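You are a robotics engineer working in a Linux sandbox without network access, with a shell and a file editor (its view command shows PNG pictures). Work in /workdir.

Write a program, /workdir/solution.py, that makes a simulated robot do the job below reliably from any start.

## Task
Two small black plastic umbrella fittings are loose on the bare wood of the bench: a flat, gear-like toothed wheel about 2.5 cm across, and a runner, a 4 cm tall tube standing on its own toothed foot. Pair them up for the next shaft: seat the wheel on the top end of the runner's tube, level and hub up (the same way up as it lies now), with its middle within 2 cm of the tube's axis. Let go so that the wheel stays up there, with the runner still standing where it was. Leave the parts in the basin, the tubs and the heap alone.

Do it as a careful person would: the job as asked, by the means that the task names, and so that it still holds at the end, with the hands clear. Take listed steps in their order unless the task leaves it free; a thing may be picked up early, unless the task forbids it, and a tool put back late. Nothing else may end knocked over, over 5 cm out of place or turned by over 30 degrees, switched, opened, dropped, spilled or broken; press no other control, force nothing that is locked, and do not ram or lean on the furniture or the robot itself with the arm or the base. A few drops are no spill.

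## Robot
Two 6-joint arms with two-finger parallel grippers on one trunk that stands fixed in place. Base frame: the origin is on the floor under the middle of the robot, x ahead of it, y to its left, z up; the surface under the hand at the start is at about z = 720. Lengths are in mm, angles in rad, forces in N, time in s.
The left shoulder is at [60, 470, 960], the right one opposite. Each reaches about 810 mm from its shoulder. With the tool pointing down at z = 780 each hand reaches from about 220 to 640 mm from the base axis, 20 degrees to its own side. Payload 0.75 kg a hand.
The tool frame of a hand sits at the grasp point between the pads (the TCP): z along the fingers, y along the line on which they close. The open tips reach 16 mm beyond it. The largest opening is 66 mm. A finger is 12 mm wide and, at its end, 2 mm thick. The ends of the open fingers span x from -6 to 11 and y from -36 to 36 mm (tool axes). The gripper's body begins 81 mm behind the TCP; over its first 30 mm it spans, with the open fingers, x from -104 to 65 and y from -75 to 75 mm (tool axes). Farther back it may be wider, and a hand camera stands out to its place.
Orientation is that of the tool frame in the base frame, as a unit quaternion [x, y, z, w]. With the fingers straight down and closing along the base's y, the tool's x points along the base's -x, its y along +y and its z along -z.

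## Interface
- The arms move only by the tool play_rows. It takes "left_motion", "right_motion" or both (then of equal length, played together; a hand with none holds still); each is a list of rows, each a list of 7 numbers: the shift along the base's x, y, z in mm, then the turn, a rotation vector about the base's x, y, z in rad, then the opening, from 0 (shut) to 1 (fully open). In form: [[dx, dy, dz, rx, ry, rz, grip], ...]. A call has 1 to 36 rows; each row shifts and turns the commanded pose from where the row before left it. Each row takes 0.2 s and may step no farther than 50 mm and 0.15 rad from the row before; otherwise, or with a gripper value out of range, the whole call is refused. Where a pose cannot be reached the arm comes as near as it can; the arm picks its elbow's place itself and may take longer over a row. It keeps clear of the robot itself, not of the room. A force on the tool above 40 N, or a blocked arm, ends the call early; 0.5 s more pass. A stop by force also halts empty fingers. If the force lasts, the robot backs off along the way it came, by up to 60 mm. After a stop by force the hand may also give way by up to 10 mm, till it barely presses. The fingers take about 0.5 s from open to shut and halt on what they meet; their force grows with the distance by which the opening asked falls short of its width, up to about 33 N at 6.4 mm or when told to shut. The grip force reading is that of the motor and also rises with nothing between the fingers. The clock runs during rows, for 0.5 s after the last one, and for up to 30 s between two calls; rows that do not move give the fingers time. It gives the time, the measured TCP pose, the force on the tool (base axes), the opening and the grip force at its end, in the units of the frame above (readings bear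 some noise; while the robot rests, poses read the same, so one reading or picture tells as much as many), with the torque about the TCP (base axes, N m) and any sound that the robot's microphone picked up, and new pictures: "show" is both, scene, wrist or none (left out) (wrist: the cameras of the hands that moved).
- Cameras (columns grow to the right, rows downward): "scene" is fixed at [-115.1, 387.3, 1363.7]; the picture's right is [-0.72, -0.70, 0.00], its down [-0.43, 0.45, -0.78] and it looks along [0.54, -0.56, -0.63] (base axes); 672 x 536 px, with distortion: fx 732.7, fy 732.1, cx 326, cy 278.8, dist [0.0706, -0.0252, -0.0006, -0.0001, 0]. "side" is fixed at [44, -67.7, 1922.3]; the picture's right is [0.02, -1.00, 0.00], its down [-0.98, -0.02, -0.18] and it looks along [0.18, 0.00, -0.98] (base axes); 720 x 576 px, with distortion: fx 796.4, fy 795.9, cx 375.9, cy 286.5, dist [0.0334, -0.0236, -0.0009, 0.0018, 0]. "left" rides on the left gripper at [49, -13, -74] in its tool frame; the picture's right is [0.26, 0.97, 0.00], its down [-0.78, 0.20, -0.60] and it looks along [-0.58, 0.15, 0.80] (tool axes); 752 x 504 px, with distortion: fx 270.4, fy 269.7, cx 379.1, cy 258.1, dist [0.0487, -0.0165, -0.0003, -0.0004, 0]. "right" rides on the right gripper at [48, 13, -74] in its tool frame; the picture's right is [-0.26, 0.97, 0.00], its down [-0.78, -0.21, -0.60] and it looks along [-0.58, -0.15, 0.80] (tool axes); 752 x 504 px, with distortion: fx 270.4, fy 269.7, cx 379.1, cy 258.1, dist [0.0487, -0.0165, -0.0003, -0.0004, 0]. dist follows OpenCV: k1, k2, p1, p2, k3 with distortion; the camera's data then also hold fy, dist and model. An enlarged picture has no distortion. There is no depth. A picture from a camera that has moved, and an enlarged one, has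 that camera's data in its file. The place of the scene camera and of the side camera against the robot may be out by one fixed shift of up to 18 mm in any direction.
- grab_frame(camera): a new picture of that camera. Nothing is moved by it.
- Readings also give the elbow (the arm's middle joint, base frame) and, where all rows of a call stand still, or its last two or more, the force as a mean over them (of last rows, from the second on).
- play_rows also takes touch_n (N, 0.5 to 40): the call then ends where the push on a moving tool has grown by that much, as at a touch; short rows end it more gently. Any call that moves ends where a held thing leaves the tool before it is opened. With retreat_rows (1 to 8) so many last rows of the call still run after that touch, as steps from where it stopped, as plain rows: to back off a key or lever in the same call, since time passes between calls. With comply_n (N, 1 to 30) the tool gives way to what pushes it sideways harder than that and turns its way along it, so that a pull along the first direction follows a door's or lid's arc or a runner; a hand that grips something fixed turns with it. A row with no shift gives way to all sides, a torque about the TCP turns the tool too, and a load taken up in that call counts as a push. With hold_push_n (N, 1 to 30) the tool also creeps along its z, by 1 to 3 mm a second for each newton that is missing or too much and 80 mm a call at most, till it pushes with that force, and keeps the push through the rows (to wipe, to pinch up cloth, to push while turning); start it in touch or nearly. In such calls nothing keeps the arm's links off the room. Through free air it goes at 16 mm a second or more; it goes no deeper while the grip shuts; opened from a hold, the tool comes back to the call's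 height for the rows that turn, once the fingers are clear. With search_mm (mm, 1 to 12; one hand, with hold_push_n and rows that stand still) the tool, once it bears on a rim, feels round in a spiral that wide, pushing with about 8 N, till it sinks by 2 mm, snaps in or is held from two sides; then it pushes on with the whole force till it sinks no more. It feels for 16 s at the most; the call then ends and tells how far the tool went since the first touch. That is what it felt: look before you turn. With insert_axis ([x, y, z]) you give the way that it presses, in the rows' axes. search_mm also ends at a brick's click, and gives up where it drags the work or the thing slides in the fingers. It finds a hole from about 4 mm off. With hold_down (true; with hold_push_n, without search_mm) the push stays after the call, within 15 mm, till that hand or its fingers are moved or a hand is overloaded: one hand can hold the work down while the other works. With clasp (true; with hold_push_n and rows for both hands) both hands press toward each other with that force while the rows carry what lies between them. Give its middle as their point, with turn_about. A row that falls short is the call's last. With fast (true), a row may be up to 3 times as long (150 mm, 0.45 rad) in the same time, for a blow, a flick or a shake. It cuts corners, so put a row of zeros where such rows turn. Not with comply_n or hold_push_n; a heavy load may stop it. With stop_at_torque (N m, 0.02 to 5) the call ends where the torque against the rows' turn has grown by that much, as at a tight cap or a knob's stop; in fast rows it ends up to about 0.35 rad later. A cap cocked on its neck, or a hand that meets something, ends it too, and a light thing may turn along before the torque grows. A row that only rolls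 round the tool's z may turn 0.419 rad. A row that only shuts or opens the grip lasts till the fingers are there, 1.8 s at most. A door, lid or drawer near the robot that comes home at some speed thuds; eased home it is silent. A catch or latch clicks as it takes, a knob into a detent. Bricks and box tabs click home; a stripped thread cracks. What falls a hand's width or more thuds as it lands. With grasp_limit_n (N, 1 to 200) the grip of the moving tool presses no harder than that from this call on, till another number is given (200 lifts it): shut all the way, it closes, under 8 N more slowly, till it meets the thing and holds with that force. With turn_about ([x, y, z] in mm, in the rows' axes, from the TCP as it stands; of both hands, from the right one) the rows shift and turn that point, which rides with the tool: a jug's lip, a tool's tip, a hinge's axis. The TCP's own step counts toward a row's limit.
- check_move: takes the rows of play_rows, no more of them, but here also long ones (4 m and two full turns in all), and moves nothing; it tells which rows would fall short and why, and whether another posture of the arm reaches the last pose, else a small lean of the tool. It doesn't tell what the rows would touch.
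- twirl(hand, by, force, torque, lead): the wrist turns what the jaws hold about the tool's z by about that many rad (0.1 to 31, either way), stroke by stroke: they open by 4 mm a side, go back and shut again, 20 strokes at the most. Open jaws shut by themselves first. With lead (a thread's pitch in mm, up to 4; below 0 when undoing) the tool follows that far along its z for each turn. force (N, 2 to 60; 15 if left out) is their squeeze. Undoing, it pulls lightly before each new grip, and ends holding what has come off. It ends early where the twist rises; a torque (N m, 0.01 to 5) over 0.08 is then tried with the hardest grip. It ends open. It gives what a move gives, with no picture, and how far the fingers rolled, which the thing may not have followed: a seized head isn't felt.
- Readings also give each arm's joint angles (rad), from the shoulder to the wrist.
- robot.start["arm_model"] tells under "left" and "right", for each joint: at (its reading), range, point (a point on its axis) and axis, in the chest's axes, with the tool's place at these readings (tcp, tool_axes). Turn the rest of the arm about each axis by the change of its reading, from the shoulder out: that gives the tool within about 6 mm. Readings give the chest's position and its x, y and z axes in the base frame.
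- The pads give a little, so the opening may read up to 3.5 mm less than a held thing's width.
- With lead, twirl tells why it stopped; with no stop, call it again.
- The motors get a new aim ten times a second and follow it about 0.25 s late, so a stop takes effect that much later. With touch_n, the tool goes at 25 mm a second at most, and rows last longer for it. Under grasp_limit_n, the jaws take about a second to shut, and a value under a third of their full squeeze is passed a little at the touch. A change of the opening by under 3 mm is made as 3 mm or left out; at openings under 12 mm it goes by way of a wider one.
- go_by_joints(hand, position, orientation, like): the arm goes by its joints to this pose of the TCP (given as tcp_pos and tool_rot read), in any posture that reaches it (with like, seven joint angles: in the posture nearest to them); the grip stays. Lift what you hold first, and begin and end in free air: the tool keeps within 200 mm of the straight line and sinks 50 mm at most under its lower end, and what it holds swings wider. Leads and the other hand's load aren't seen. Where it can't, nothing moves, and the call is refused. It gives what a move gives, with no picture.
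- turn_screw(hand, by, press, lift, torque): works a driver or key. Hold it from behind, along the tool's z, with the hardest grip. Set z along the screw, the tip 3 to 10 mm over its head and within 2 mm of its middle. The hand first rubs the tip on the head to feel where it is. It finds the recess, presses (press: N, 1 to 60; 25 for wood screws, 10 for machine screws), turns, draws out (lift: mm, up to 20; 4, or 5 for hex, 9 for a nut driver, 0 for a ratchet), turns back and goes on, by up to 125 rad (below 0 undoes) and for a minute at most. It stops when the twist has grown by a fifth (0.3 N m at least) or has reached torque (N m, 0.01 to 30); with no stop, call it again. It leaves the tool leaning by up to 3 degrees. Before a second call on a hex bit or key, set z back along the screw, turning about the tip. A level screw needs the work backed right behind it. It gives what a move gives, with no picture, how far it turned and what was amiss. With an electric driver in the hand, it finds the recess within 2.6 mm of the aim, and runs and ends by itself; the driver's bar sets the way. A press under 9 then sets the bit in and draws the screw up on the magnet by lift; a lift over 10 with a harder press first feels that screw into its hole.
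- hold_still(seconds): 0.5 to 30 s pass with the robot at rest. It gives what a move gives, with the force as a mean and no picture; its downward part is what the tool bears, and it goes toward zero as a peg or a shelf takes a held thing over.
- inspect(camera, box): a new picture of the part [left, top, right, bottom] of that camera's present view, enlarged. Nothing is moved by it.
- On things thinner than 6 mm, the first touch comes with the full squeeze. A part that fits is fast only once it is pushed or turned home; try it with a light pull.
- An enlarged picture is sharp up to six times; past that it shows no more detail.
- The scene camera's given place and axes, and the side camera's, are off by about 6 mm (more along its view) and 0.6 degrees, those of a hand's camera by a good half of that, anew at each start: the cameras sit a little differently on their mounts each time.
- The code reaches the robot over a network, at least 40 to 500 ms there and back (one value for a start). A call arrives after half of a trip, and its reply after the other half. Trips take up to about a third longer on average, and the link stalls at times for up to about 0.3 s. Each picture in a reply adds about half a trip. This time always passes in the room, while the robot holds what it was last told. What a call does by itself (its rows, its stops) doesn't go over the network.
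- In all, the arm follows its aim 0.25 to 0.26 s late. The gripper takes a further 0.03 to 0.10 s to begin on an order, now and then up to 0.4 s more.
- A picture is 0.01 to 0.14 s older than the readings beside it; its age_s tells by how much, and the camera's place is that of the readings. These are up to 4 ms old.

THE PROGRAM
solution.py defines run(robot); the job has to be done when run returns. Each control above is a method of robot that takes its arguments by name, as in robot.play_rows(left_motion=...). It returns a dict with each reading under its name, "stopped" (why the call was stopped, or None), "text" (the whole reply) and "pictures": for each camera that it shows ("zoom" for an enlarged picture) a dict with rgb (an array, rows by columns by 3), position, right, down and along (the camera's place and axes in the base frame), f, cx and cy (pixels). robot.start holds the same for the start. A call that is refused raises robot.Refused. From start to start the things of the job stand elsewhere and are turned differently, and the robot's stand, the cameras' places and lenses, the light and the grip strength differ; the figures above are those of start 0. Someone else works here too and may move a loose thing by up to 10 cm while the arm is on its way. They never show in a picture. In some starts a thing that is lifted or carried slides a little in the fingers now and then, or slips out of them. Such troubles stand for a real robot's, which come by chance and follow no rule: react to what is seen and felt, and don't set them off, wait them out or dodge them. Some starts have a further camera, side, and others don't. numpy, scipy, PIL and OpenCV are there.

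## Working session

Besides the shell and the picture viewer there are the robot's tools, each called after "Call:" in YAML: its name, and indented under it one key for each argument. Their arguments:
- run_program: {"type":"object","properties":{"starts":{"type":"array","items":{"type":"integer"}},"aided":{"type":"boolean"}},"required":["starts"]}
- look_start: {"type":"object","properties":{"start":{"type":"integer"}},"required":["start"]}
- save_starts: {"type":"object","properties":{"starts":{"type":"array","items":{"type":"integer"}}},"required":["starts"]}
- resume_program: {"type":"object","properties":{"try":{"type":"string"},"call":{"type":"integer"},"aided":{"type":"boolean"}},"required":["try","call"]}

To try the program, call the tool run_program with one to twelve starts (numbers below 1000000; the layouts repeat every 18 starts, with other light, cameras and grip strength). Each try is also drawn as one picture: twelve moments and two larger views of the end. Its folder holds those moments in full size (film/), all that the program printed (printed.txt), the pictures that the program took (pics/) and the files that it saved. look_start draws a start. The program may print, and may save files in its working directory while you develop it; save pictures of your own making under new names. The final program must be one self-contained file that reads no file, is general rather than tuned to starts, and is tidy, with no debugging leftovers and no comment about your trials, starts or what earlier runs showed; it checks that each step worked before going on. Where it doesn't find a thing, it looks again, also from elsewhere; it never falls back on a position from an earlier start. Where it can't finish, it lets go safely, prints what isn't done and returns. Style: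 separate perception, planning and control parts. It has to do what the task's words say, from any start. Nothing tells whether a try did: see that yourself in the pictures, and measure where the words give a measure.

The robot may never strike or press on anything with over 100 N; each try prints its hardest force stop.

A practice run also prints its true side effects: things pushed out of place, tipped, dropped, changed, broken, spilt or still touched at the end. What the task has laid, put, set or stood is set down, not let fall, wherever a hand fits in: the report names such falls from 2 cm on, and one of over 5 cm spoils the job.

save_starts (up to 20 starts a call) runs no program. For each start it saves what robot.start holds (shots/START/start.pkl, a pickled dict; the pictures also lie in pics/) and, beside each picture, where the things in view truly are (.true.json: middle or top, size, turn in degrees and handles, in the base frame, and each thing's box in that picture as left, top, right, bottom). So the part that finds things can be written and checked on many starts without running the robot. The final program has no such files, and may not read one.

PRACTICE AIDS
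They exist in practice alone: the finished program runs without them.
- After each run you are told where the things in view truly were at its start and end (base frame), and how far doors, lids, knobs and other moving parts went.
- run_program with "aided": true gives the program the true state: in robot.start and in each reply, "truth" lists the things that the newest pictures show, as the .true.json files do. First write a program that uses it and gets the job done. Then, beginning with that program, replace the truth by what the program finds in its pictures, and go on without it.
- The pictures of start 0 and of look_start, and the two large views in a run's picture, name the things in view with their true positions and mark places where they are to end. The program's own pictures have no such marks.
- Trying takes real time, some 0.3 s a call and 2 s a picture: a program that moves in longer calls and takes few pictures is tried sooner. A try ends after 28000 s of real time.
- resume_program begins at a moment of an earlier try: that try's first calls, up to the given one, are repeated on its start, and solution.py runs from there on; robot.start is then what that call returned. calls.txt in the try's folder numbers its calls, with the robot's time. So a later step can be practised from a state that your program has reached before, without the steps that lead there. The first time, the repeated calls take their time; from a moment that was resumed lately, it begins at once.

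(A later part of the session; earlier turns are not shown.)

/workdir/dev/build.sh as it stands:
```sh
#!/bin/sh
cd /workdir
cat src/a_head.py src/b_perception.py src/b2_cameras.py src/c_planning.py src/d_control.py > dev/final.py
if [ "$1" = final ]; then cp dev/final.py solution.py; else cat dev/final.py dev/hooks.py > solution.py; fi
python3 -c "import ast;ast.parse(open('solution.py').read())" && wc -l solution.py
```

```bash
cd /workdir && cat src/d_control.py dev/hooks.py dev/lg.sh dev/show.py
```

```text
# ---------------------------------------------------------------------------
# Control: the arms, and the steps of the job
# ---------------------------------------------------------------------------

FULL_OPENING = 66.0
GRIP_FORCE = 20.0
LEAST_HELD_WIDTH = 5.0
ATTEMPTS = 12
VIEWPOINTS = ((320.0, 230.0), (440.0, 150.0), (330.0, 40.0))


class Setback(Exception):
    """A step didn't work; the job goes on from what is seen."""


class Unfinished(Exception):
    """The job can't be finished."""


class Arm:
    """Brings an arm's readings to a wanted pose.

    Friction makes each joint stop short of its command by bias + play one way
    and bias - play the other. Both are learned, and added to the command.
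    """

    BIAS = np.array([0.0, -0.028, -0.009, 0.0, 0.0, 0.0])
    PLAY = np.array([0.003, 0.023, 0.006, 0.004, 0.0045, 0.004])
    SAG = 26.0
    WEIGHTS = np.array([1.0, 1.0, 1.0, 200.0, 200.0, 200.0])

    def __init__(self, robot, side):
        self.robot, self.side = robot, side
        self.linkage = Linkage(robot.start, side)
        self.bias, self.play = self.BIAS.copy(), self.PLAY.copy()
        self.moves = 0
        self._read(robot.start)
        self.command, self.opening = self.reading, self.width
        self.command_known = False

    def _read(self, reply):
        rotation = Rotation.from_quat(reply[f"{self.side}_tool_rot"]).as_matrix()
        self.reading = Pose(reply[f"{self.side}_tcp_pos"], rotation)
        self.width = reply[f"{self.side}_gripper_width"]
        self.joints = reply[f"{self.side}_joint angles"]
        self.jacobian = self.linkage.jacobian(self.joints)

    def _joint_step(self, goal):
        weighted = self.jacobian * self.WEIGHTS[:, None]
        return np.linalg.solve(weighted.T @ weighted + 25.0 * np.eye(6),
                               weighted.T @ (self.WEIGHTS * self.reading.step_to(goal)))

    def _send(self, commands, **options):
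        steps = []
        for command in commands:
            for pose in self.command.way_to(command, 30.0, 0.13):
                steps.append(self.command.step_to(pose).tolist())
                self.command = pose
        rows = [step + [min(self.opening / FULL_OPENING, 1.0)] for step in steps]
        for first in range(0, len(rows), 36):
            reply = self.robot.play_rows(**{f"{self.side}_motion": rows[first:first + 36]}, **options)
            self._read(reply)
            if reply["stopped"]:
                self.command, self.command_known = self.reading.stepped(self.jacobian @ self.bias), False
                raise Setback(f"the {self.side} arm was stopped: {reply['stopped']}")

    def _reset_command(self, pose):
        """Rows only add to the command, so it is given outright whenever it isn't known."""
        try:
            reply = self.robot.go_by_joints(hand=self.side, position=pose.position.tolist(), like=list(self.joints),
                                            orientation=Rotation.from_matrix(pose.rotation).as_quat().tolist())
        except self.robot.Refused:
            return
        self._read(reply)
        self.command, self.command_known = pose, True

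    def sweep(self, way):
        """Follow a long way through free air, never below it."""
        if not self.command_known:
            self._reset_command(way[0].shifted(UP * self.SAG))
        self._send([pose.shifted(UP * self.SAG) for pose in way] + [way[-1].shifted(UP * self.SAG)])

    def move(self, goal):
        """Go a short way, gently and to about a millimetre."""
        sense = np.clip(self._joint_step(goal) / 0.002, -1.0, 1.0)
        lead = self.jacobian @ (self.bias + sense * self.play)
        self._send([pose.stepped(lead) for pose in (self.reading, *self.reading.way_to(goal, 8.0, 0.04, 2), goal)])
        miss = np.clip(self._joint_step(goal), -0.03, 0.03) * np.abs(sense)
        self.moves += 1
        self.bias += (0.35 + 0.4 / self.moves) * miss
        self.play = np.clip(self.play + 0.15 * sense * miss, 0.3 * self.PLAY, 2.0 * self.PLAY)

    def lower_until_held(self, depth):
        """Go down in small steps until something bears the hand; tells whether it came to that."""
        start = self.reading.position[2] - self.command.position[2]
        for _ in range(int(depth / 4.0)):
            self._send([self.command.shifted(-UP * 2.0), self.command.shifted(-UP * 4.0)])
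            if self.reading.position[2] - self.command.position[2] - start > 6.0:
                return True
        return False

    def set_opening(self, opening):
        self.opening = opening
        self._send([self.command], grasp_limit_n=GRIP_FORCE)


class Hand:
    """An arm that is steered by its camera."""

    def __init__(self, robot, side):
        self.side = side
        self.arm = Arm(robot, side)
        self.camera = HandCamera(robot, self.arm)
        self.linkage = self.arm.linkage

    @property
    def tool(self):
        return self.camera.tool

    @property
    def holds_wheel(self):
        return self.camera.grip is not None

    def _as_read(self, tool):
        return Pose(tool.position, self.camera.correction.T @ tool.rotation)

    def move(self, tool):
        self.arm.move(self._as_read(tool))

    def risen(self):
        """The present pose, or the one above it where the fingertips clear the runner."""
        tips = self.tool.apply(Fingers.middle)[2] - BENCH_Z
        return self.tool.shifted(UP * max(HOVER_HEIGHT - tips, 0.0))

    def rise(self):
        if self.risen().position[2] > self.tool.position[2] + 5.0:
            self.move(self.risen())

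    def travel(self, tool):
        self.rise()
        self.arm.sweep([self._as_read(pose) for pose in plan_way(self.linkage, self.risen(), tool)])

    def park(self):
        self.travel(Pose((380.0, 420.0 * SIDES[self.side], 940.0), tool_rotation(0.0, 0.0)))

    def release(self):
        self.camera.grip = None
        self.arm.set_opening(APPROACH_OPENING)

    def check_hold(self):
        """Make sure that the wheel is still between the fingers, and note how it sits there."""
        if self.arm.width < LEAST_HELD_WIDTH or not self.camera.sight_held():
            raise Setback("the wheel isn't in the fingers as it should be")

    def close_in(self, aim, last_height, pause_at=0.0):
        """Come down on the pose that aim() gives, asking it anew after each step."""
        for _ in range(24):
            goal = aim()
            step = self.tool.step_to(goal)
            aside, height, twist = np.linalg.norm(step[:2]), -step[2], np.linalg.norm(step[3:])
            if aside > 2.4 or twist > 0.04:
                stop = max(0.42 * height, min(2.0 * aside + 60.0 * twist, 18.0))
            elif height > 1.5:
                stop = 0.3 * height if height > 10.0 else last_height
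            else:
                return
            if height > pause_at + 12.0:
                stop = max(stop, pause_at)
            too_low = height < min(stop - 3.0, 10.0)
            self.move(self.tool.shifted(UP * (stop - height)) if too_low else backed_off(goal, stop))
        raise Setback("the hand didn't settle where it was wanted")


class Job:
    """Finds the fittings, takes the wheel and seats it on the runner."""

    def __init__(self, robot):
        self.setbacks = (Setback, robot.Refused)
        self.hands = {side: Hand(robot, side) for side in SIDES}
        self.linkages = [hand.linkage for hand in self.hands.values()]
        self.cameras = [Camera(robot, name) for name in ("scene", "side") if name in robot.start["pictures"]]
        self.bench = Bench()
        self.hand = None

    @property
    def holding(self):
        return self.hand is not None and self.hand.holds_wheel

    def do(self):
        for _ in range(ATTEMPTS):
            try:
                self.get_ready()
                if not self.holding:
                    self.take_wheel()
                if self.deliver_wheel():
                    return
            except self.setbacks as setback:
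                print(f"Trying again: {setback}.")
        raise Unfinished("no attempt worked")

    def withdraw(self):
        """Put down what is held and take the hands away."""
        try:
            if self.holding:
                self.lay_wheel_down()
            self.employ(None)
        except (Unfinished, *self.setbacks) as setback:
            print(f"The hand couldn't withdraw: {setback}.")

    def employ(self, hand):
        """Only one hand is over the bench at a time."""
        if self.hand not in (None, hand):
            self.hand.park()
        self.hand = hand

    def get_ready(self):
        """Clear the view of the bench or, in the middle of the work, find out what the hand still holds."""
        if self.hand is None:
            for hand in self.hands.values():
                hand.park()
            return
        if self.holding:
            self.hand.arm.set_opening(0.0)
            if self.hand.arm.width < LEAST_HELD_WIDTH:
                self.hand.release()
            elif not self.hand.camera.sight_held():
                self.lay_wheel_down()
        self.hand.rise()

    def lookouts(self):
        """The cameras to search with, moving the arms out of the way or to new viewpoints in between."""
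        if self.hand is not None:
            yield self.hand.camera
        yield from self.cameras
        if self.hand is not None and not self.holding:
            self.employ(None)
            yield from self.cameras
        for hand in [self.hand] if self.holding else self.hands.values():
            self.employ(hand)
            for x, y in VIEWPOINTS:
                place = np.array([x, y * SIDES[hand.side], BENCH_Z + 150.0])
                hand.travel(Pose(place, tool_rotation(hand.linkage.bearing(place), 0.0)))
                yield hand.camera
                yield from self.cameras

    def locate(self, fitting):
        spot = Camera.spot_wheel if fitting is WHEEL else Camera.spot_runner
        if not any(spot(camera, self.bench) for camera in self.lookouts()):
            raise Unfinished(f"the {fitting.name} wasn't found")

    def take_wheel(self):
        bench = self.bench
        if bench.runner is None:
            self.locate(RUNNER)
        self.locate(WHEEL)
        stance = plan_grasp(self.linkages, bench)
        if stance is None:
            raise Unfinished("neither hand can reach the wheel")
        hand = self.hands[stance.side]
        self.employ(hand)
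        hand.travel(backed_off(stance.tool, HOVER_HEIGHT))
        if not hand.camera.calibrated:
            hand.camera.calibrate()
        hand.release()
        wheel = bench.wheel

        def aim():
            nonlocal wheel
            wheel = hand.camera.sight(WHEEL, wheel)
            if wheel is None:
                raise Setback("the wheel isn't where it was")
            goal = grasp(wheel, stance.tool.rotation)
            if hand.tool.position[2] - goal.position[2] > RUNNER.height:
                self.check_way_down(goal, wheel.position, stance.cost)
            return goal

        hand.close_in(aim, last_height=-1.2, pause_at=RUNNER.height + 10.0)
        hand.camera.grip = hand.tool.inverse() @ wheel
        hand.arm.set_opening(0.0)
        try:
            hand.check_hold()
        except Setback:
            hand.release()
            raise

    def check_way_down(self, goal, wheel, planned_cost):
        """Make sure that a runner close by isn't more in the hand's way than the plan allowed for."""
        if np.linalg.norm(self.bench.runner - wheel) < 170.0 and self.hand.camera.spot_runner(self.bench):
            if stance_cost(self.hand.linkage, goal, HOVER_HEIGHT, self.bench.runner) > planned_cost + 5.0:
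                raise Setback("the runner is in the way")

    def deliver_wheel(self):
        """Seat the held wheel, or pass it on by way of the bench; tells whether it is seated."""
        hand = self.hand
        stance = plan_seating(hand.linkage, hand.camera.grip, self.bench.runner, hand.risen())
        if stance is None:
            self.lay_wheel_down()
            return False
        hand.travel(backed_off(stance.tool, SEAT_HOVER_HEIGHT))
        runner = Pose(self.bench.runner)

        def aim():
            nonlocal runner
            hand.check_hold()
            runner = hand.camera.sight(RUNNER, runner)
            if runner is None:
                self.locate(RUNNER)
                raise Setback("the runner isn't where it was")
            wheel = hand.tool @ hand.camera.grip
            seat = Pose(runner.apply(UP * RUNNER.height), righting(wheel.axis) @ wheel.rotation)
            return seat @ hand.camera.grip.inverse()

        hand.close_in(aim, last_height=0.3)
        hand.release()
        hand.move(hand.tool.shifted(UP * SEAT_HOVER_HEIGHT))
        seated = hand.camera.sees_wheel_seated(runner)
        self.employ(None)
        if not (any(camera.sees_wheel_seated(runner) for camera in self.cameras) or seated):
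            raise Setback("the wheel didn't stay on the runner")
        return True

    def lay_wheel_down(self):
        hand = self.hand
        places = np.vstack([BenchMap(camera.frame(), BENCH_Z).bare_places(42.0) for camera in self.cameras])
        places = places[::max(len(places) // 120, 1)]
        stance = plan_laying(hand.linkage, hand.camera.grip, self.linkages, self.bench.runner, places, hand.risen())
        if stance is None:
            raise Unfinished("there is no free place for the wheel")
        hand.travel(backed_off(stance.tool, HOVER_HEIGHT))
        for height in (30.0, 12.0):
            hand.move(backed_off(stance.tool, height))
        if not hand.arm.lower_until_held(40.0):
            raise Setback("the bench wasn't felt under the wheel")
        hand.release()
        hand.rise()


def run(robot):
    job = Job(robot)
    try:
        job.do()
        print("The wheel is seated on the runner.")
    except Unfinished as reason:
        job.withdraw()
        print(f"Not done: the wheel isn't seated on the runner, as {reason}.")


# ---- dev hooks ----
import pickle as _pk, time as _tm
np.set_printoptions(precision=1, suppress=True, linewidth=200)
_p = print; _F = open('log.txt', 'w')
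def print(*a): _p(*a, file=_F, flush=True)
_LOG = []; _S = dict(t=0.0, n=0, truth=None)
def _wrap(name):
    f = globals()[name]
    def g(view, model, guess, *a):
        t0 = _tm.process_time(); r = f(view, model, guess, *a)
        _LOG.append(dict(kind=name, rgb=cv2.imencode('.png', view.rgb)[1] if not _LOG or _S.get('v') is not view else None, pose=(view.pose.position, view.pose.rotation), focal=view.focal, centre=view.centre, radial=view.radial,
                         hidden=cv2.imencode('.png', view.hidden)[1], model=getattr(model, 'name', 'fingers'), guess=(guess.position, guess.rotation), args=a, fit=(r.pose.position, r.pose.rotation), q=r.quality, call=_S['n']))
        _S['v'] = view
        print(f'  [{len(_LOG)-1}] {name[:5]} {getattr(model,"name","")} q {r.quality:.2f} at {r.pose.position} d {r.pose.position-guess.position} lean {np.degrees(lean(r.pose.axis)):.1f} px/mm {view.scale(r.pose.position):.1f} {_tm.process_time()-t0:.1f}s')
        return r
    globals()[name] = g
_ffw = find_fallen_wheel
def _ff(view, model, guess, reach): return _ffw(view, guess.position, reach)
_wrap('_ff')
def find_fallen_wheel(view, place, reach): return _ff(view, WHEEL, Pose(place), reach)
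_wrap('find_fitting'); _wrap('track_fitting')
_fe = fit_edges; _wrap('fit_edges'); _fe_logged = fit_edges
import sys as _sys
def fit_edges(*a):
    return (_fe_logged if _sys._getframe(1).f_code.co_name in ('sight', 'confirmed', 'is_seated') else _fe)(*a)
_MOVES = []
_mv = Arm.move
def _move(self, goal):
    st = self.reading.step_to(goal); j = self._joint_step(goal)
    r0 = self.reading; c0 = self.command; J0 = self.jacobian; _mv(self, goal); _MOVES.append(dict(side=self.side, need=j, lag=self._joint_step(self.command), miss=self._joint_step(goal), q=self.joints, J=self.jacobian, J0=J0, step=st, cart=goal.step_to(self.reading), lagc=self.reading.step_to(self.command), t=_S['t'])); e = goal.step_to(self.reading)
    print(f' move {st[:3]} {np.degrees(st[3:])} -> miss {e[:3]} {np.degrees(e[3:])} | j {np.round(j*1e3).astype(int)} jm {self._joint_step(goal)*1e3} b {np.round(self.bias*1e3).astype(int)} p {np.round(self.play*1e3).astype(int)}')
Arm.move = _move
_sw = Arm.sweep
def _sweep(self, way):
    _sw(self, way); e = way[-1].step_to(self.reading)
    print(f' sweep {self.side} to {way[-1].position} n {len(way)} miss {e[:3]} {np.degrees(e[3:])}')
Arm.sweep = _sweep
_cal = HandCamera.calibrate
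def _calib(self):
    m = self.mount; _cal(self); e = m.step_to(self.mount); print(' calib', self.calibrated, e[:3], np.degrees(e[3:]))
HandCamera.calibrate = _calib
_sh = HandCamera.sight_held
def _held(self):
    r = _sh(self); print('  grip', self.grip.position, 'axis', np.round(self.grip.axis*57.3,1), 'w', self.arm.width); return r
HandCamera.sight_held = _held
_is = is_seated
def is_seated(*a):
    n = len(_LOG); r = _is(*a)
    if len(_LOG) < n + 2: print(' seated?', r, 'no outline'); return r
    w, ru = Pose(*_LOG[-2]['fit']), Pose(*_LOG[-1]['fit']); o = ru.inverse() @ w
    print(' seated?', r, o.position - UP*RUNNER.height, '%.1f deg q %.2f %.2f' % (np.degrees(lean(o.axis)), _LOG[-2]['q'], _LOG[-1]['q'])); return r
_pg = plan_grasp
def plan_grasp(l, b):
    s = _pg(l, b)
    if s: print('plan', s.side, 'tilt %.0f cost %.1f' % (180-np.degrees(lean(s.tool.axis)), s.cost), 'swivel %.0f' % np.degrees([x for x in l if x.side == s.side][0].swivel(s.tool)), b.wheel.position, 'lean %.0f' % np.degrees(lean(b.wheel.axis)), 'lt %.0f' % np.degrees(level_tilt(s.tool.inverse() @ b.wheel)), b.runner, 'clutter', len(b.clutter))
    return s
_pl = plan_laying
def plan_laying(l, g, *a):
    s = _pl(l, g, *a)
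    if s: print('lay', s.side, 'tilt %.0f cost %.1f' % (180-np.degrees(lean(s.tool.axis)), s.cost), 'swivel %.0f' % np.degrees(l.swivel(s.tool)), (s.tool @ g).position, 'lean %.0f' % np.degrees(lean((s.tool @ g).axis)))
    return s
class _Spy:
    def __init__(self, robot): self._r = robot; self.start = robot.start; self.Refused = robot.Refused
    def __getattr__(self, name):
        def call(**k):
            r = getattr(self._r, name)(**k); _S['n'] += 1; _S['t'] = r.get('time_s', _S['t'])
            if r.get('stopped'): print('STOPPED', _S['n'], r['stopped'])
            if 'grasp_limit_n' in k: print(' grip call', _S['n'], 't', _S['t'], [(r[h+'_gripper_width'], r[h+'_grasp_force']) for h in SIDES])
            for t in r.get('truth') or []:
                if 'notch' in t['name'] or 'runner' in t['name']:
                    v = (t['centre'], t.get('tilt'))
                    if _S.get(t['name']) != v: _S[t['name']] = v; print('   TRUTH', t['name'][:14], v)
            return r
        return call
_run = run
def run(robot):
    try: _run(_Spy(robot))
    finally:
        print('calls', _S['n'], 'time', _S['t']); _pk.dump(_LOG, open('fits.pkl', 'wb')); _F.close(); _pk.dump(_MOVES, open('moves.pkl', 'wb'))
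        _p('\n'.join(l for l in open('log.txt').read().split('\n') if l[:1] not in (' ', '') or 'seated?' in l)[-600:])
#!/bin/sh
# usage: lg.sh run [from] [to]
grep -v "^  grip " runs/$1/log.txt | sed 's/ | j .*//' | cut -c1-170 | sed -n "${2:-1},${3:-200}p"
import pickle,sys
exec(''.join(open(f'src/{n}.py').read() for n in ('a_head','b_perception')))
np.set_printoptions(precision=1,suppress=True,linewidth=200)
def load(run):
    L=pickle.load(open(f'runs/{run}/fits.pkl','rb')); rgb=None
    for e in L:
        if e['rgb'] is not None: rgb=cv2.imdecode(e['rgb'],1)
        v=View(rgb,Pose(*e['pose']),e['focal'],e['centre'],e['radial']); v.hidden=cv2.imdecode(e['hidden'],0); e['view']=v
        e['m']={'wheel':WHEEL,'runner':RUNNER}.get(e['model'])
    return L
def draw(v,m,pose,guess=None,label=''):
    im=(255*(v.rgb[:,:,::-1]/255.)**0.7).astype(np.uint8).copy()
    cs,_=cv2.findContours(v.hidden,cv2.RETR_LIST,cv2.CHAIN_APPROX_NONE); cv2.drawContours(im,cs,-1,(255,128,0),1)
    for p in v.project(pose.apply(placed_edges(v,m,pose)[0])): cv2.circle(im,tuple(np.round(p*16).astype(int).tolist()),14,(0,255,0),-1,cv2.LINE_AA,4)
    if guess is not None: cv2.drawMarker(im,tuple(v.project(guess.position).astype(int).tolist()),(0,0,255))
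    cv2.putText(im,label,(5,25),0,0.8,(0,255,255),2)
    return cv2.resize(im,(640,int(640*im.shape[0]/im.shape[1])),interpolation=cv2.INTER_AREA)
def sheet(ims,name='dev/a.png',n=3):
    h=max(i.shape[0] for i in ims); ims=[np.pad(i,((0,h-i.shape[0]),(0,0),(0,0))) for i in ims]
    while len(ims)>n and len(ims)%n: ims.append(ims[0]*0)
    cv2.imwrite(name,np.vstack([np.hstack(ims[k:k+n]) for k in range(0,len(ims),n)]))
if __name__=='__main__':
    ims=[]
    for a in sys.argv[1:]:
        if 'start' in a: L=load(a); continue
        e=L[int(a)]; ims.append(draw(e['view'],e['m'],Pose(*e['fit']),Pose(*e['guess']),f"{a} {e['model']} {e['q']:.2f}"))
    sheet(ims)
```

```bash
cd /workdir && dev/build.sh
```

```text
1439 solution.py
```

Call:
run_program:
  starts: [39,36,40,44,22,31]

```text
start 39: the program ran to its end; ended at 512 s after 368 calls; force stops 12, the hardest at 46 N; side effects: none; picture: runs/015_start39/film.png
truly, at the start (base frame, mm): fallen notch middle [344.0, 147.0, 726.0], turned 114.0 degrees; upright runner in the heap middle [501.0, 2.0, 742.0], turned 28.0 degrees; umbrella rib middle [525.0, 83.0, 721.0], turned -90.0 degrees; umbrella rib middle [543.0, 79.0, 721.0], turned -90.0 degrees; umbrella rib middle [559.0, 75.0, 721.0], turned -90.0 degrees; umbrella rib middle [577.0, 83.0, 721.0], turned -90.0 degrees; spare end of the tie wire of the set middle [306.0, 402.0, 721.0], turned -175.0 degrees; stretcher middle [528.0, -61.0, 721.0], turned to 0.0 degrees (shut 0.0, open 165.0); umbrella rib middle [593.0, 79.0, 721.0], turned -90.0 degrees; stretcher middle [546.0, -65.0, 721.0], turned to 0.0 degrees (shut 0.0, open 165.0); umbrella rib middle [611.0, 75.0, 721.0], turned -90.0 degrees; umbrella rib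 middle [627.0, 83.0, 721.0], turned -90.0 degrees; stretcher middle [562.0, -69.0, 721.0], turned to 0.0 degrees (shut 0.0, open 165.0); umbrella handle middle [687.0, 340.0, 732.0], turned -177.0 degrees; umbrella rib middle [645.0, 79.0, 721.0], turned -90.0 degrees; stretcher middle [580.0, -61.0, 721.0], turned to 0.0 degrees (shut 0.0, open 165.0)
truly, at the end (base frame, mm): fallen notch middle [324.0, 145.0, 726.0], turned 120.0 degrees; upright runner in the heap middle [501.0, 2.0, 742.0], turned 28.0 degrees; handle of the blue end nippers middle [554.0, -493.0, 725.0], turned to 15.0 degrees (shut 0.0, open 15.0); blue end nippers middle [572.0, -500.0, 725.0], turned -118.0 degrees; threaded umbrella rib middle [337.0, 672.0, 722.0], turned 95.0 degrees; threaded umbrella rib middle [332.0, 671.0, 722.0], turned 95.0 degrees; threaded umbrella rib middle [327.0, 671.0, 722.0], turned 95.0 degrees; threaded umbrella rib middle [323.0, 671.0, 722.0], turned 95.0 degrees; threaded umbrella rib middle [318.0, 670.0, 722.0], turned 95.0 degrees; threaded umbrella rib middle [313.0, 670.0, 722.0], turned 95.0 degrees; threaded umbrella rib middle [308.0, 669.0, 722.0], turned 95.0 degrees; threaded umbrella rib middle [303.0, 669.0, 722.0], turned 95.0 degrees; umbrella handle middle [687.0, 340.0, 732.0], turned -177.0 degrees; green tub middle [720.0, -440.0, 753.0], turned -90.0 degrees; yellow tub middle [720.0, -570.0, 753.0], turned -90.0 degrees; umbrella rib middle [525.0, 83.0, 721.0], turned -90.0 degrees
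truly, parts that move: stretcher turns from 0 (shut) to 165 (open) degrees: 0 at the start, 0 to 0 on the way, 0 at the end; stretcher turns from 0 (shut) to 165 (open) degrees: 0 at the start, 0 to 0 on the way, 0 at the end; stretcher turns from 0 (shut) to 165 (open) degrees: 0 at the start, 0 to 0 on the way, 0 at the end; stretcher turns from 0 (shut) to 165 (open) degrees: 0 at the start, 0 to 0 on the way, 0 at the end; stretcher turns from 0 (shut) to 165 (open) degrees: 0 at the start, 0 to 0 on the way, 0 at the end; handle of the blue end nippers turns from 0 (shut) to 15 (open) degrees: 15 at the start, 15 to 15 on the way, 15 at the end; stretcher turns from 0 (shut) to 165 (open) degrees: 0 at the start, 0 to 0 on the way, 0 at the end
anded pose is now the measured one.
plan left tilt 30 cost 0.6 swivel -60 [322.4 142.9 713.9] lean 0 lt 30 [499.1  -6.7 720. ] clutter 0
STOPPED 365 stopped in row 4 (left hand): the force on the tool passed its limit at 46 N (the readings are from after the stop); the commanded pose is now the measured one
Trying again: the left arm was stopped: stopped in row 4 (left hand): the force on the tool passed its limit at 46 N (the readings are from after the stop); the commanded pose is now the measured one.
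Not done: the wheel isn't seated on the runner, as no attempt worked.
calls 368 time 511.7

start 36: the program ran to its end; ended at 110 s after 86 calls; force stops 1, the hardest at 40 N; side effects: none; picture: runs/015_start36/film.png
truly, at the start (base frame, mm): fallen notch middle [248.0, 31.0, 726.0], turned 15.0 degrees; upright runner in the heap middle [370.0, -78.0, 742.0], turned 119.0 degrees; umbrella rib middle [475.0, 84.0, 721.0], turned -90.0 degrees; umbrella rib middle [493.0, 80.0, 721.0], turned -90.0 degrees; umbrella rib middle [509.0, 76.0, 721.0], turned -90.0 degrees; umbrella rib middle [527.0, 84.0, 721.0], turned -90.0 degrees; umbrella rib middle [543.0, 80.0, 721.0], turned -90.0 degrees; spare end of the long tie wire middle [475.0, -246.0, 720.0], turned to -0.0 degrees (shut -130.0, open 130.0); spare end of the long tie wire middle [475.0, -229.0, 720.0], turned to 0.0 degrees (shut -130.0, open 130.0); spare end of the long tie wire middle [476.0, -264.0, 720.0], turned 91.0 degrees; umbrella rib middle [561.0, 76.0, 721.0], turned -90.0 degrees; spare end of the long tie wire middle [495.0, -246.0, 720.0], turned to -0.0 degrees (shut -130.0, open 130.0); spare end of the long tie wire middle [496.0, -264.0, 720.0], turned 91.0 degrees; umbrella rib middle [577.0, 84.0, 721.0], turned -90.0 degrees; umbrella rib middle [595.0, 80.0, 721.0], turned -90.0 degrees; stretcher middle [478.0, -61.0, 721.0], turned to 0.0 degrees (shut 0.0, open 165.0)
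truly, at the end (base frame, mm): fallen notch middle [371.0, -78.0, 770.0], turned 79.0 degrees; upright runner in the heap middle [370.0, -78.0, 742.0], turned 119.0 degrees; handle of the blue end nippers middle [504.0, -493.0, 725.0], turned to 15.0 degrees (shut 0.0, open 15.0); blue end nippers middle [522.0, -500.0, 725.0], turned -118.0 degrees; spare end of the long tie wire middle [476.0, -264.0, 720.0], turned 91.0 degrees; spare end of the long tie wire middle [496.0, -264.0, 720.0], turned 91.0 degrees; spare end of the long tie wire middle [475.0, -246.0, 720.0], turned to -0.0 degrees (shut -130.0, open 130.0); spare end of the long tie wire middle [495.0, -246.0, 720.0], turned to -0.0 degrees (shut -130.0, open 130.0); spare end of the long tie wire middle [475.0, -229.0, 720.0], turned to 0.0 degrees (shut -130.0, open 130.0); threaded umbrella rib middle [287.0, 672.0, 722.0], turned 95.0 degrees; threaded umbrella rib middle [282.0, 672.0, 722.0], turned 95.0 degrees; threaded umbrella rib middle [277.0, 671.0, 722.0], turned 95.0 degrees; threaded umbrella rib middle [272.0, 671.0, 722.0], turned 95.0 degrees; threaded umbrella rib middle [267.0, 670.0, 722.0], turned 95.0 degrees; threaded umbrella rib middle [263.0, 670.0, 722.0], turned 95.0 degrees; threaded umbrella rib middle [258.0, 669.0, 722.0], turned 95.0 degrees
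truly, parts that move: spare end of the long tie wire turns from -130 (shut) to 130 (open) degrees: -0 at the start, -0 to -0 on the way, -0 at the end; spare end of the long tie wire turns from -130 (shut) to 130 (open) degrees: 0 at the start, 0 to 0 on the way, 0 at the end; spare end of the long tie wire turns from -130 (shut) to 130 (open) degrees: -0 at the start, -0 to -0 on the way, -0 at the end; stretcher turns from 0 (shut) to 165 (open) degrees: 0 at the start, 0 to 0 on the way, 0 at the end; spare end of the tie wire of the set turns from -130 (shut) to 130 (open) degrees: -0 at the start, -0 to -0 on the way, -0 at the end; spare end of the tie wire of the set turns from -130 (shut) to 130 (open) degrees: -0 at the start, -0 to -0 on the way, -0 at the end; stretcher turns from 0 (shut) to 165 (open) degrees: 0 at the start, 0 to 0 on the way, 0 at the end; stretcher turns from 0 (shut) to 165 (open) degrees: 0 at the start, 0 to 0 on the way, 0 at the end
left hand): the force on the tool passed its limit at 40 N (the readings are from after the stop); the commanded pose is now the measured one
Trying again: the left arm was stopped: stopped in row 4 (left hand): the force on the tool passed its limit at 40 N (the readings are from after the stop); the commanded pose is now the measured one.
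plan left tilt 36 cost 2.0 swivel -90 [240.2  31.3 707.4] lean 0 lt 36 [356.  -89.3 716. ] clutter 0
 seated? True [ 1.1 -0.7  0.2] 0.2 deg q 0.51 0.50
 seated? True [-1.1 -0.  -3.3] 0.3 deg q 0.58 0.51
The wheel is seated on the runner.
calls 86 time 109.2

start 40: the program ran to its end; ended at 727 s after 631 calls; force stops 5, the hardest at 40 N; side effects: none; picture: runs/015_start40/film.png
truly, at the start (base frame, mm): fallen notch middle [489.0, 29.0, 726.0], turned 110.0 degrees; upright runner in the heap middle [455.0, -68.0, 742.0], turned 115.0 degrees; umbrella rib middle [525.0, 83.0, 721.0], turned -90.0 degrees; umbrella rib middle [543.0, 79.0, 721.0], turned -90.0 degrees; umbrella rib middle [559.0, 75.0, 721.0], turned -90.0 degrees; umbrella rib middle [577.0, 83.0, 721.0], turned -90.0 degrees; umbrella rib middle [593.0, 79.0, 721.0], turned -90.0 degrees; spare end of the long tie wire middle [525.0, -229.0, 720.0], turned to 0.0 degrees (shut -130.0, open 130.0); spare end of the long tie wire middle [525.0, -246.0, 720.0], turned to -0.0 degrees (shut -130.0, open 130.0); spare end of the long tie wire middle [525.0, -264.0, 720.0], turned 91.0 degrees; umbrella rib middle [611.0, 75.0, 721.0], turned -90.0 degrees; spare end of the long tie wire middle [545.0, -229.0, 720.0], turned to 0.0 degrees (shut -130.0, open 130.0); spare end of the long tie wire middle [545.0, -246.0, 720.0], turned to -0.0 degrees (shut -130.0, open 130.0); spare end of the long tie wire middle [545.0, -264.0, 720.0], turned 91.0 degrees; umbrella rib middle [627.0, 83.0, 721.0], turned -90.0 degrees; stretcher middle [528.0, -61.0, 721.0], turned to 0.0 degrees (shut 0.0, open 165.0)
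truly, at the end (base frame, mm): fallen notch middle [474.0, 20.0, 726.0], turned 95.0 degrees; upright runner in the heap middle [455.0, -68.0, 742.0], turned 115.0 degrees; handle of the blue end nippers middle [554.0, -493.0, 725.0], turned to 15.0 degrees (shut 0.0, open 15.0); blue end nippers middle [572.0, -500.0, 725.0], turned -118.0 degrees; spare end of the long tie wire middle [525.0, -264.0, 720.0], turned 91.0 degrees; spare end of the long tie wire middle [525.0, -246.0, 720.0], turned to -0.0 degrees (shut -130.0, open 130.0); spare end of the long tie wire middle [545.0, -264.0, 720.0], turned 91.0 degrees; spare end of the long tie wire middle [545.0, -246.0, 720.0], turned to -0.0 degrees (shut -130.0, open 130.0); spare end of the long tie wire middle [525.0, -229.0, 720.0], turned to 0.0 degrees (shut -130.0, open 130.0); spare end of the long tie wire middle [565.0, -264.0, 720.0], turned 91.0 degrees; spare end of the long tie wire middle [545.0, -229.0, 720.0], turned to 0.0 degrees (shut -130.0, open 130.0); spare end of the long tie wire middle [565.0, -246.0, 720.0], turned to -0.0 degrees (shut -130.0, open 130.0); spare end of the long tie wire middle [565.0, -229.0, 720.0], turned to 0.0 degrees (shut -130.0, open 130.0); umbrella handle middle [687.0, 340.0, 732.0], turned -177.0 degrees; green tub middle [720.0, -440.0, 753.0], turned -90.0 degrees; yellow tub middle [720.0, -570.0, 753.0], turned -90.0 degrees
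truly, parts that move: spare end of the long tie wire turns from -130 (shut) to 130 (open) degrees: 0 at the start, 0 to 0 on the way, 0 at the end; spare end of the long tie wire turns from -130 (shut) to 130 (open) degrees: -0 at the start, -0 to -0 on the way, -0 at the end; spare end of the long tie wire turns from -130 (shut) to 130 (open) degrees: 0 at the start, 0 to 0 on the way, 0 at the end; spare end of the long tie wire turns from -130 (shut) to 130 (open) degrees: -0 at the start, -0 to -0 on the way, -0 at the end; stretcher turns from 0 (shut) to 165 (open) degrees: 0 at the start, 0 to 0 on the way, 0 at the end; spare end of the long tie wire turns from -130 (shut) to 130 (open) degrees: 0 at the start, 0 to 0 on the way, 0 at the end; spare end of the long tie wire turns from -130 (shut) to 130 (open) degrees: -0 at the start, -0 to -0 on the way, -0 at the end; spare end of the tie wire of the set turns from -130 (shut) to 130 (open) degrees: -0 at the start, -0 to -0 on the way, -0 at the end
nded pose is now the measured one.
plan left tilt 30 cost 1.1 swivel -30 [474.7  17.8 713.8] lean 0 lt 30 [460.7 -70.3 717.8] clutter 0
Trying again: the hand didn't settle where it was wanted.
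plan right tilt 24 cost 3.6 swivel 0 [474.4  18.1 714.3] lean 0 lt 24 [460.7 -70.3 717.8] clutter 0
Trying again: the hand didn't settle where it was wanted.
plan left tilt 30 cost 0.9 swivel 30 [473.2  26.8 713.8] lean 0 lt 30 [458.  -63.1 714.9] clutter 0
Trying again: the hand didn't settle where it was wanted.
Not done: the wheel isn't seated on the runner, as no attempt worked.
calls 631 time 726.7

start 44: the program ran to its end; ended at 521 s after 543 calls; force stops 8, the hardest at 40 N; side effects: none; picture: runs/015_start44/film.png
truly, at the start (base frame, mm): fallen notch middle [404.0, 48.0, 726.0], turned -80.0 degrees; upright runner in the heap middle [351.0, -42.0, 742.0], turned 74.0 degrees; spare end of the tie wire of the set middle [306.0, 352.0, 721.0], turned -175.0 degrees; spare end of the tie wire of the set middle [289.0, 350.0, 721.0], turned to -0.0 degrees (shut -130.0, open 130.0); stretcher middle [528.0, -111.0, 721.0], turned to 0.0 degrees (shut 0.0, open 165.0); spare end of the tie wire of the set middle [273.0, 349.0, 721.0], turned to -0.0 degrees (shut -130.0, open 130.0); stretcher middle [546.0, -115.0, 721.0], turned to 0.0 degrees (shut 0.0, open 165.0); stretcher middle [562.0, -119.0, 721.0], turned to 0.0 degrees (shut 0.0, open 165.0); stretcher middle [580.0, -111.0, 721.0], turned to 0.0 degrees (shut 0.0, open 165.0); umbrella rib middle [525.0, 33.0, 721.0], turned -90.0 degrees; stretcher middle [596.0, -115.0, 721.0], turned to 0.0 degrees (shut 0.0, open 165.0); umbrella rib middle [543.0, 29.0, 721.0], turned -90.0 degrees; stretcher middle [614.0, -119.0, 721.0], turned to 0.0 degrees (shut 0.0, open 165.0); umbrella rib middle [559.0, 25.0, 721.0], turned -90.0 degrees; stretcher middle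 [630.0, -111.0, 721.0], turned to 0.0 degrees (shut 0.0, open 165.0); umbrella rib middle [577.0, 33.0, 721.0], turned -90.0 degrees
truly, at the end (base frame, mm): fallen notch middle [419.0, 37.0, 726.0], turned -80.0 degrees; upright runner in the heap middle [351.0, -42.0, 742.0], turned 74.0 degrees; threaded umbrella rib middle [337.0, 622.0, 722.0], turned 95.0 degrees; threaded umbrella rib middle [332.0, 621.0, 722.0], turned 95.0 degrees; threaded umbrella rib middle [327.0, 621.0, 722.0], turned 95.0 degrees; threaded umbrella rib middle [323.0, 621.0, 722.0], turned 95.0 degrees; threaded umbrella rib middle [318.0, 620.0, 722.0], turned 95.0 degrees; threaded umbrella rib middle [313.0, 620.0, 722.0], turned 95.0 degrees; threaded umbrella rib middle [308.0, 619.0, 722.0], turned 95.0 degrees; threaded umbrella rib middle [303.0, 619.0, 722.0], turned 95.0 degrees; handle of the blue end nippers middle [554.0, -543.0, 725.0], turned to 15.0 degrees (shut 0.0, open 15.0); blue end nippers middle [572.0, -550.0, 725.0], turned -118.0 degrees; umbrella handle middle [687.0, 290.0, 732.0], turned -177.0 degrees; green tub middle [720.0, -490.0, 753.0], turned -90.0 degrees; stretcher middle [528.0, -111.0, 721.0], turned to 0.0 degrees (shut 0.0, open 165.0); stretcher middle [546.0, -115.0, 721.0], turned to 0.0 degrees (shut 0.0, open 165.0)
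truly, parts that move: spare end of the tie wire of the set turns from -130 (shut) to 130 (open) degrees: -0 at the start, -0 to -0 on the way, -0 at the end; stretcher turns from 0 (shut) to 165 (open) degrees: 0 at the start, 0 to 0 on the way, 0 at the end; spare end of the tie wire of the set turns from -130 (shut) to 130 (open) degrees: -0 at the start, -0 to -0 on the way, -0 at the end; stretcher turns from 0 (shut) to 165 (open) degrees: 0 at the start, 0 to 0 on the way, 0 at the end; stretcher turns from 0 (shut) to 165 (open) degrees: 0 at the start, 0 to 0 on the way, 0 at the end; stretcher turns from 0 (shut) to 165 (open) degrees: 0 at the start, 0 to 0 on the way, 0 at the end; stretcher turns from 0 (shut) to 165 (open) degrees: 0 at the start, 0 to 0 on the way, 0 at the end; stretcher turns from 0 (shut) to 165 (open) degrees: 0 at the start, 0 to 0 on the way, 0 at the end
anded pose is now the measured one.
plan left tilt 18 cost 0.0 swivel -15 [417.6  28.  722.3] lean 0 lt 18 [351.2 -55.  723. ] clutter 0
STOPPED 540 stopped in row 4 (left hand): the force on the tool passed its limit at 40 N (the readings are from after the stop); the commanded pose is now the measured one
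Trying again: the left arm was stopped: stopped in row 4 (left hand): the force on the tool passed its limit at 40 N (the readings are from after the stop); the commanded pose is now the measured one.
Not done: the wheel isn't seated on the runner, as no attempt worked.
calls 543 time 521.1

start 22: the program ran to its end; ended at 82 s after 51 calls; force stops 0; side effects: none; picture: runs/015_start22/film.png
truly, at the start (base frame, mm): fallen notch middle [489.0, 29.0, 726.0], turned 110.0 degrees; upright runner in the heap middle [455.0, -68.0, 742.0], turned 115.0 degrees; spare end of the long tie wire middle [525.0, -229.0, 720.0], turned to 0.0 degrees (shut -130.0, open 130.0); spare end of the long tie wire middle [525.0, -246.0, 720.0], turned to -0.0 degrees (shut -130.0, open 130.0); spare end of the long tie wire middle [525.0, -264.0, 720.0], turned 91.0 degrees; spare end of the long tie wire middle [545.0, -229.0, 720.0], turned to 0.0 degrees (shut -130.0, open 130.0); spare end of the long tie wire middle [545.0, -246.0, 720.0], turned to -0.0 degrees (shut -130.0, open 130.0); spare end of the long tie wire middle [545.0, -264.0, 720.0], turned 91.0 degrees; spare end of the long tie wire middle [565.0, -229.0, 720.0], turned to 0.0 degrees (shut -130.0, open 130.0); spare end of the long tie wire middle [565.0, -246.0, 720.0], turned to -0.0 degrees (shut -130.0, open 130.0); spare end of the long tie wire middle [565.0, -264.0, 720.0], turned 91.0 degrees; stretcher middle [528.0, -61.0, 721.0], turned to 0.0 degrees (shut 0.0, open 165.0); stretcher middle [546.0, -65.0, 721.0], turned to 0.0 degrees (shut 0.0, open 165.0); umbrella rib middle [525.0, 83.0, 721.0], turned -90.0 degrees; stretcher middle [562.0, -69.0, 721.0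], turned to 0.0 degrees (shut 0.0, open 165.0); umbrella rib middle [543.0, 79.0, 721.0], turned -90.0 degrees
truly, at the end (base frame, mm): fallen notch middle [453.0, -67.0, 770.0], turned 131.0 degrees; upright runner in the heap middle [455.0, -68.0, 742.0], turned 115.0 degrees; handle of the blue end nippers middle [554.0, -493.0, 725.0], turned to 15.0 degrees (shut 0.0, open 15.0); blue end nippers middle [572.0, -500.0, 725.0], turned -118.0 degrees; spare end of the long tie wire middle [525.0, -264.0, 720.0], turned 91.0 degrees; spare end of the long tie wire middle [525.0, -246.0, 720.0], turned to -0.0 degrees (shut -130.0, open 130.0); spare end of the long tie wire middle [545.0, -264.0, 720.0], turned 91.0 degrees; spare end of the long tie wire middle [525.0, -229.0, 720.0], turned to 0.0 degrees (shut -130.0, open 130.0); spare end of the long tie wire middle [545.0, -246.0, 720.0], turned to -0.0 degrees (shut -130.0, open 130.0); spare end of the long tie wire middle [565.0, -264.0, 720.0], turned 91.0 degrees; spare end of the long tie wire middle [545.0, -229.0, 720.0], turned to 0.0 degrees (shut -130.0, open 130.0); spare end of the long tie wire middle [565.0, -246.0, 720.0], turned to -0.0 degrees (shut -130.0, open 130.0); threaded umbrella rib middle [308.0, 669.0, 722.0], turned 95.0 degrees; threaded umbrella rib middle [303.0, 669.0, 722.0], turned 95.0 degrees; spare end of the long tie wire middle [565.0, -229.0, 720.0], turned to 0.0 degrees (shut -130.0, open 130.0); umbrella handle middle [687.0, 340.0, 732.0], turned -177.0 degrees
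truly, parts that move: spare end of the long tie wire turns from -130 (shut) to 130 (open) degrees: 0 at the start, 0 to 0 on the way, 0 at the end; spare end of the long tie wire turns from -130 (shut) to 130 (open) degrees: -0 at the start, -0 to -0 on the way, -0 at the end; spare end of the long tie wire turns from -130 (shut) to 130 (open) degrees: 0 at the start, 0 to 0 on the way, 0 at the end; spare end of the long tie wire turns from -130 (shut) to 130 (open) degrees: -0 at the start, -0 to -0 on the way, -0 at the end; spare end of the long tie wire turns from -130 (shut) to 130 (open) degrees: 0 at the start, 0 to 0 on the way, 0 at the end; spare end of the long tie wire turns from -130 (shut) to 130 (open) degrees: -0 at the start, -0 to -0 on the way, -0 at the end; stretcher turns from 0 (shut) to 165 (open) degrees: 0 at the start, 0 to 0 on the way, 0 at the end; stretcher turns from 0 (shut) to 165 (open) degrees: 0 at the start, 0 to 0 on the way, 0 at the end
plan left tilt 30 cost 1.0 swivel -30 [488.9  23.4 720. ] lean 0 lt 30 [454.  -76.4 720. ] clutter 0
 seated? True [0.9 1.7 0. ] 0.3 deg q 0.52 0.52
 seated? True [ 0.3  2.8 -1.9] 0.2 deg q 0.57 0.46
The wheel is seated on the runner.
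calls 51 time 80.9

start 31: the program ran to its end; ended at 406 s after 332 calls; force stops 5, the hardest at 41 N; side effects: fallen notch0 tipped; picture: runs/015_start31/film.png
truly, at the start (base frame, mm): fallen notch middle [504.0, 130.0, 726.0], turned -120.0 degrees; upright runner in the heap middle [376.0, -115.0, 742.0], turned -4.0 degrees; stretcher middle [528.0, -11.0, 721.0], turned to 0.0 degrees (shut 0.0, open 165.0); stretcher middle [546.0, -15.0, 721.0], turned to 0.0 degrees (shut 0.0, open 165.0); stretcher middle [562.0, -19.0, 721.0], turned to 0.0 degrees (shut 0.0, open 165.0); stretcher middle [580.0, -11.0, 721.0], turned to 0.0 degrees (shut 0.0, open 165.0); stretcher middle [596.0, -15.0, 721.0], turned to 0.0 degrees (shut 0.0, open 165.0); handle of the blue end nippers middle [554.0, -443.0, 725.0], turned to 15.0 degrees (shut 0.0, open 15.0); stretcher middle [614.0, -19.0, 721.0], turned to 0.0 degrees (shut 0.0, open 165.0); blue end nippers middle [572.0, -450.0, 725.0], turned -118.0 degrees; stretcher middle [630.0, -11.0, 721.0], turned to 0.0 degrees (shut 0.0, open 165.0); umbrella rib middle [525.0, 133.0, 721.0], turned -90.0 degrees; stretcher middle [648.0, -15.0, 721.0], turned to 0.0 degrees (shut 0.0, open 165.0); umbrella rib middle [543.0, 129.0, 721.0], turned -90.0 degrees; umbrella rib middle [559.0, 125.0, 721.0], turned -90.0 degrees; white tub middle [750.0, -260.0, 753.0], turned -90.0 degrees
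truly, at the end (base frame, mm): fallen notch middle [473.0, 212.0, 732.0], turned -106.0 degrees; upright runner in the heap middle [376.0, -115.0, 742.0], turned -4.0 degrees; spare end of the long tie wire middle [527.0, -346.0, 720.0], turned to 0.0 degrees (shut -130.0, open 130.0); spare end of the long tie wire middle [527.0, -329.0, 720.0], turned to 0.0 degrees (shut -130.0, open 130.0); handle of the blue end nippers middle [554.0, -443.0, 725.0], turned to 15.0 degrees (shut 0.0, open 15.0); spare end of the long tie wire middle [527.0, -311.0, 720.0], turned -89.0 degrees; spare end of the long tie wire middle [547.0, -346.0, 720.0], turned to 0.0 degrees (shut -130.0, open 130.0); spare end of the long tie wire middle [547.0, -329.0, 720.0], turned to 0.0 degrees (shut -130.0, open 130.0); blue end nippers middle [572.0, -450.0, 725.0], turned -118.0 degrees; spare end of the long tie wire middle [547.0, -311.0, 720.0], turned -89.0 degrees; spare end of the long tie wire middle [567.0, -346.0, 720.0], turned to 0.0 degrees (shut -130.0, open 130.0); spare end of the long tie wire middle [567.0, -329.0, 720.0], turned to 0.0 degrees (shut -130.0, open 130.0); spare end of the long tie wire middle [567.0, -311.0, 720.0], turned -89.0 degrees; umbrella handle middle [687.0, 390.0, 732.0], turned -177.0 degrees; threaded umbrella rib middle [337.0, 722.0, 722.0], turned 95.0 degrees; threaded umbrella rib middle [332.0, 721.0, 722.0], turned 95.0 degrees
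truly, parts that move: stretcher turns from 0 (shut) to 165 (open) degrees: 0 at the start, 0 to 0 on the way, 0 at the end; stretcher turns from 0 (shut) to 165 (open) degrees: 0 at the start, 0 to 0 on the way, 0 at the end; stretcher turns from 0 (shut) to 165 (open) degrees: 0 at the start, 0 to 0 on the way, 0 at the end; stretcher turns from 0 (shut) to 165 (open) degrees: 0 at the start, 0 to 0 on the way, 0 at the end; stretcher turns from 0 (shut) to 165 (open) degrees: 0 at the start, 0 to 0 on the way, 0 at the end; handle of the blue end nippers turns from 0 (shut) to 15 (open) degrees: 15 at the start, 15 to 15 on the way, 15 at the end; stretcher turns from 0 (shut) to 165 (open) degrees: 0 at the start, 0 to 0 on the way, 0 at the end; stretcher turns from 0 (shut) to 165 (open) degrees: 0 at the start, 0 to 0 on the way, 0 at the end
 2 (left hand): the force on the tool passed its limit at 40 N (the readings are from after the stop); the commanded pose is now the measured one
Trying again: the left arm was stopped: stopped in row 2 (left hand): the force on the tool passed its limit at 40 N (the readings are from after the stop); the commanded pose is now the measured one.
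plan left tilt 30 cost 0.6 swivel -60 [471.9 203.9 716.3] lean 0 lt 30 [ 363.7 -136.6  720. ] clutter 0
Trying again: the wheel isn't where it was.
Not done: the wheel isn't seated on the runner, as neither hand can reach the wheel.
calls 332 time 406.4
```

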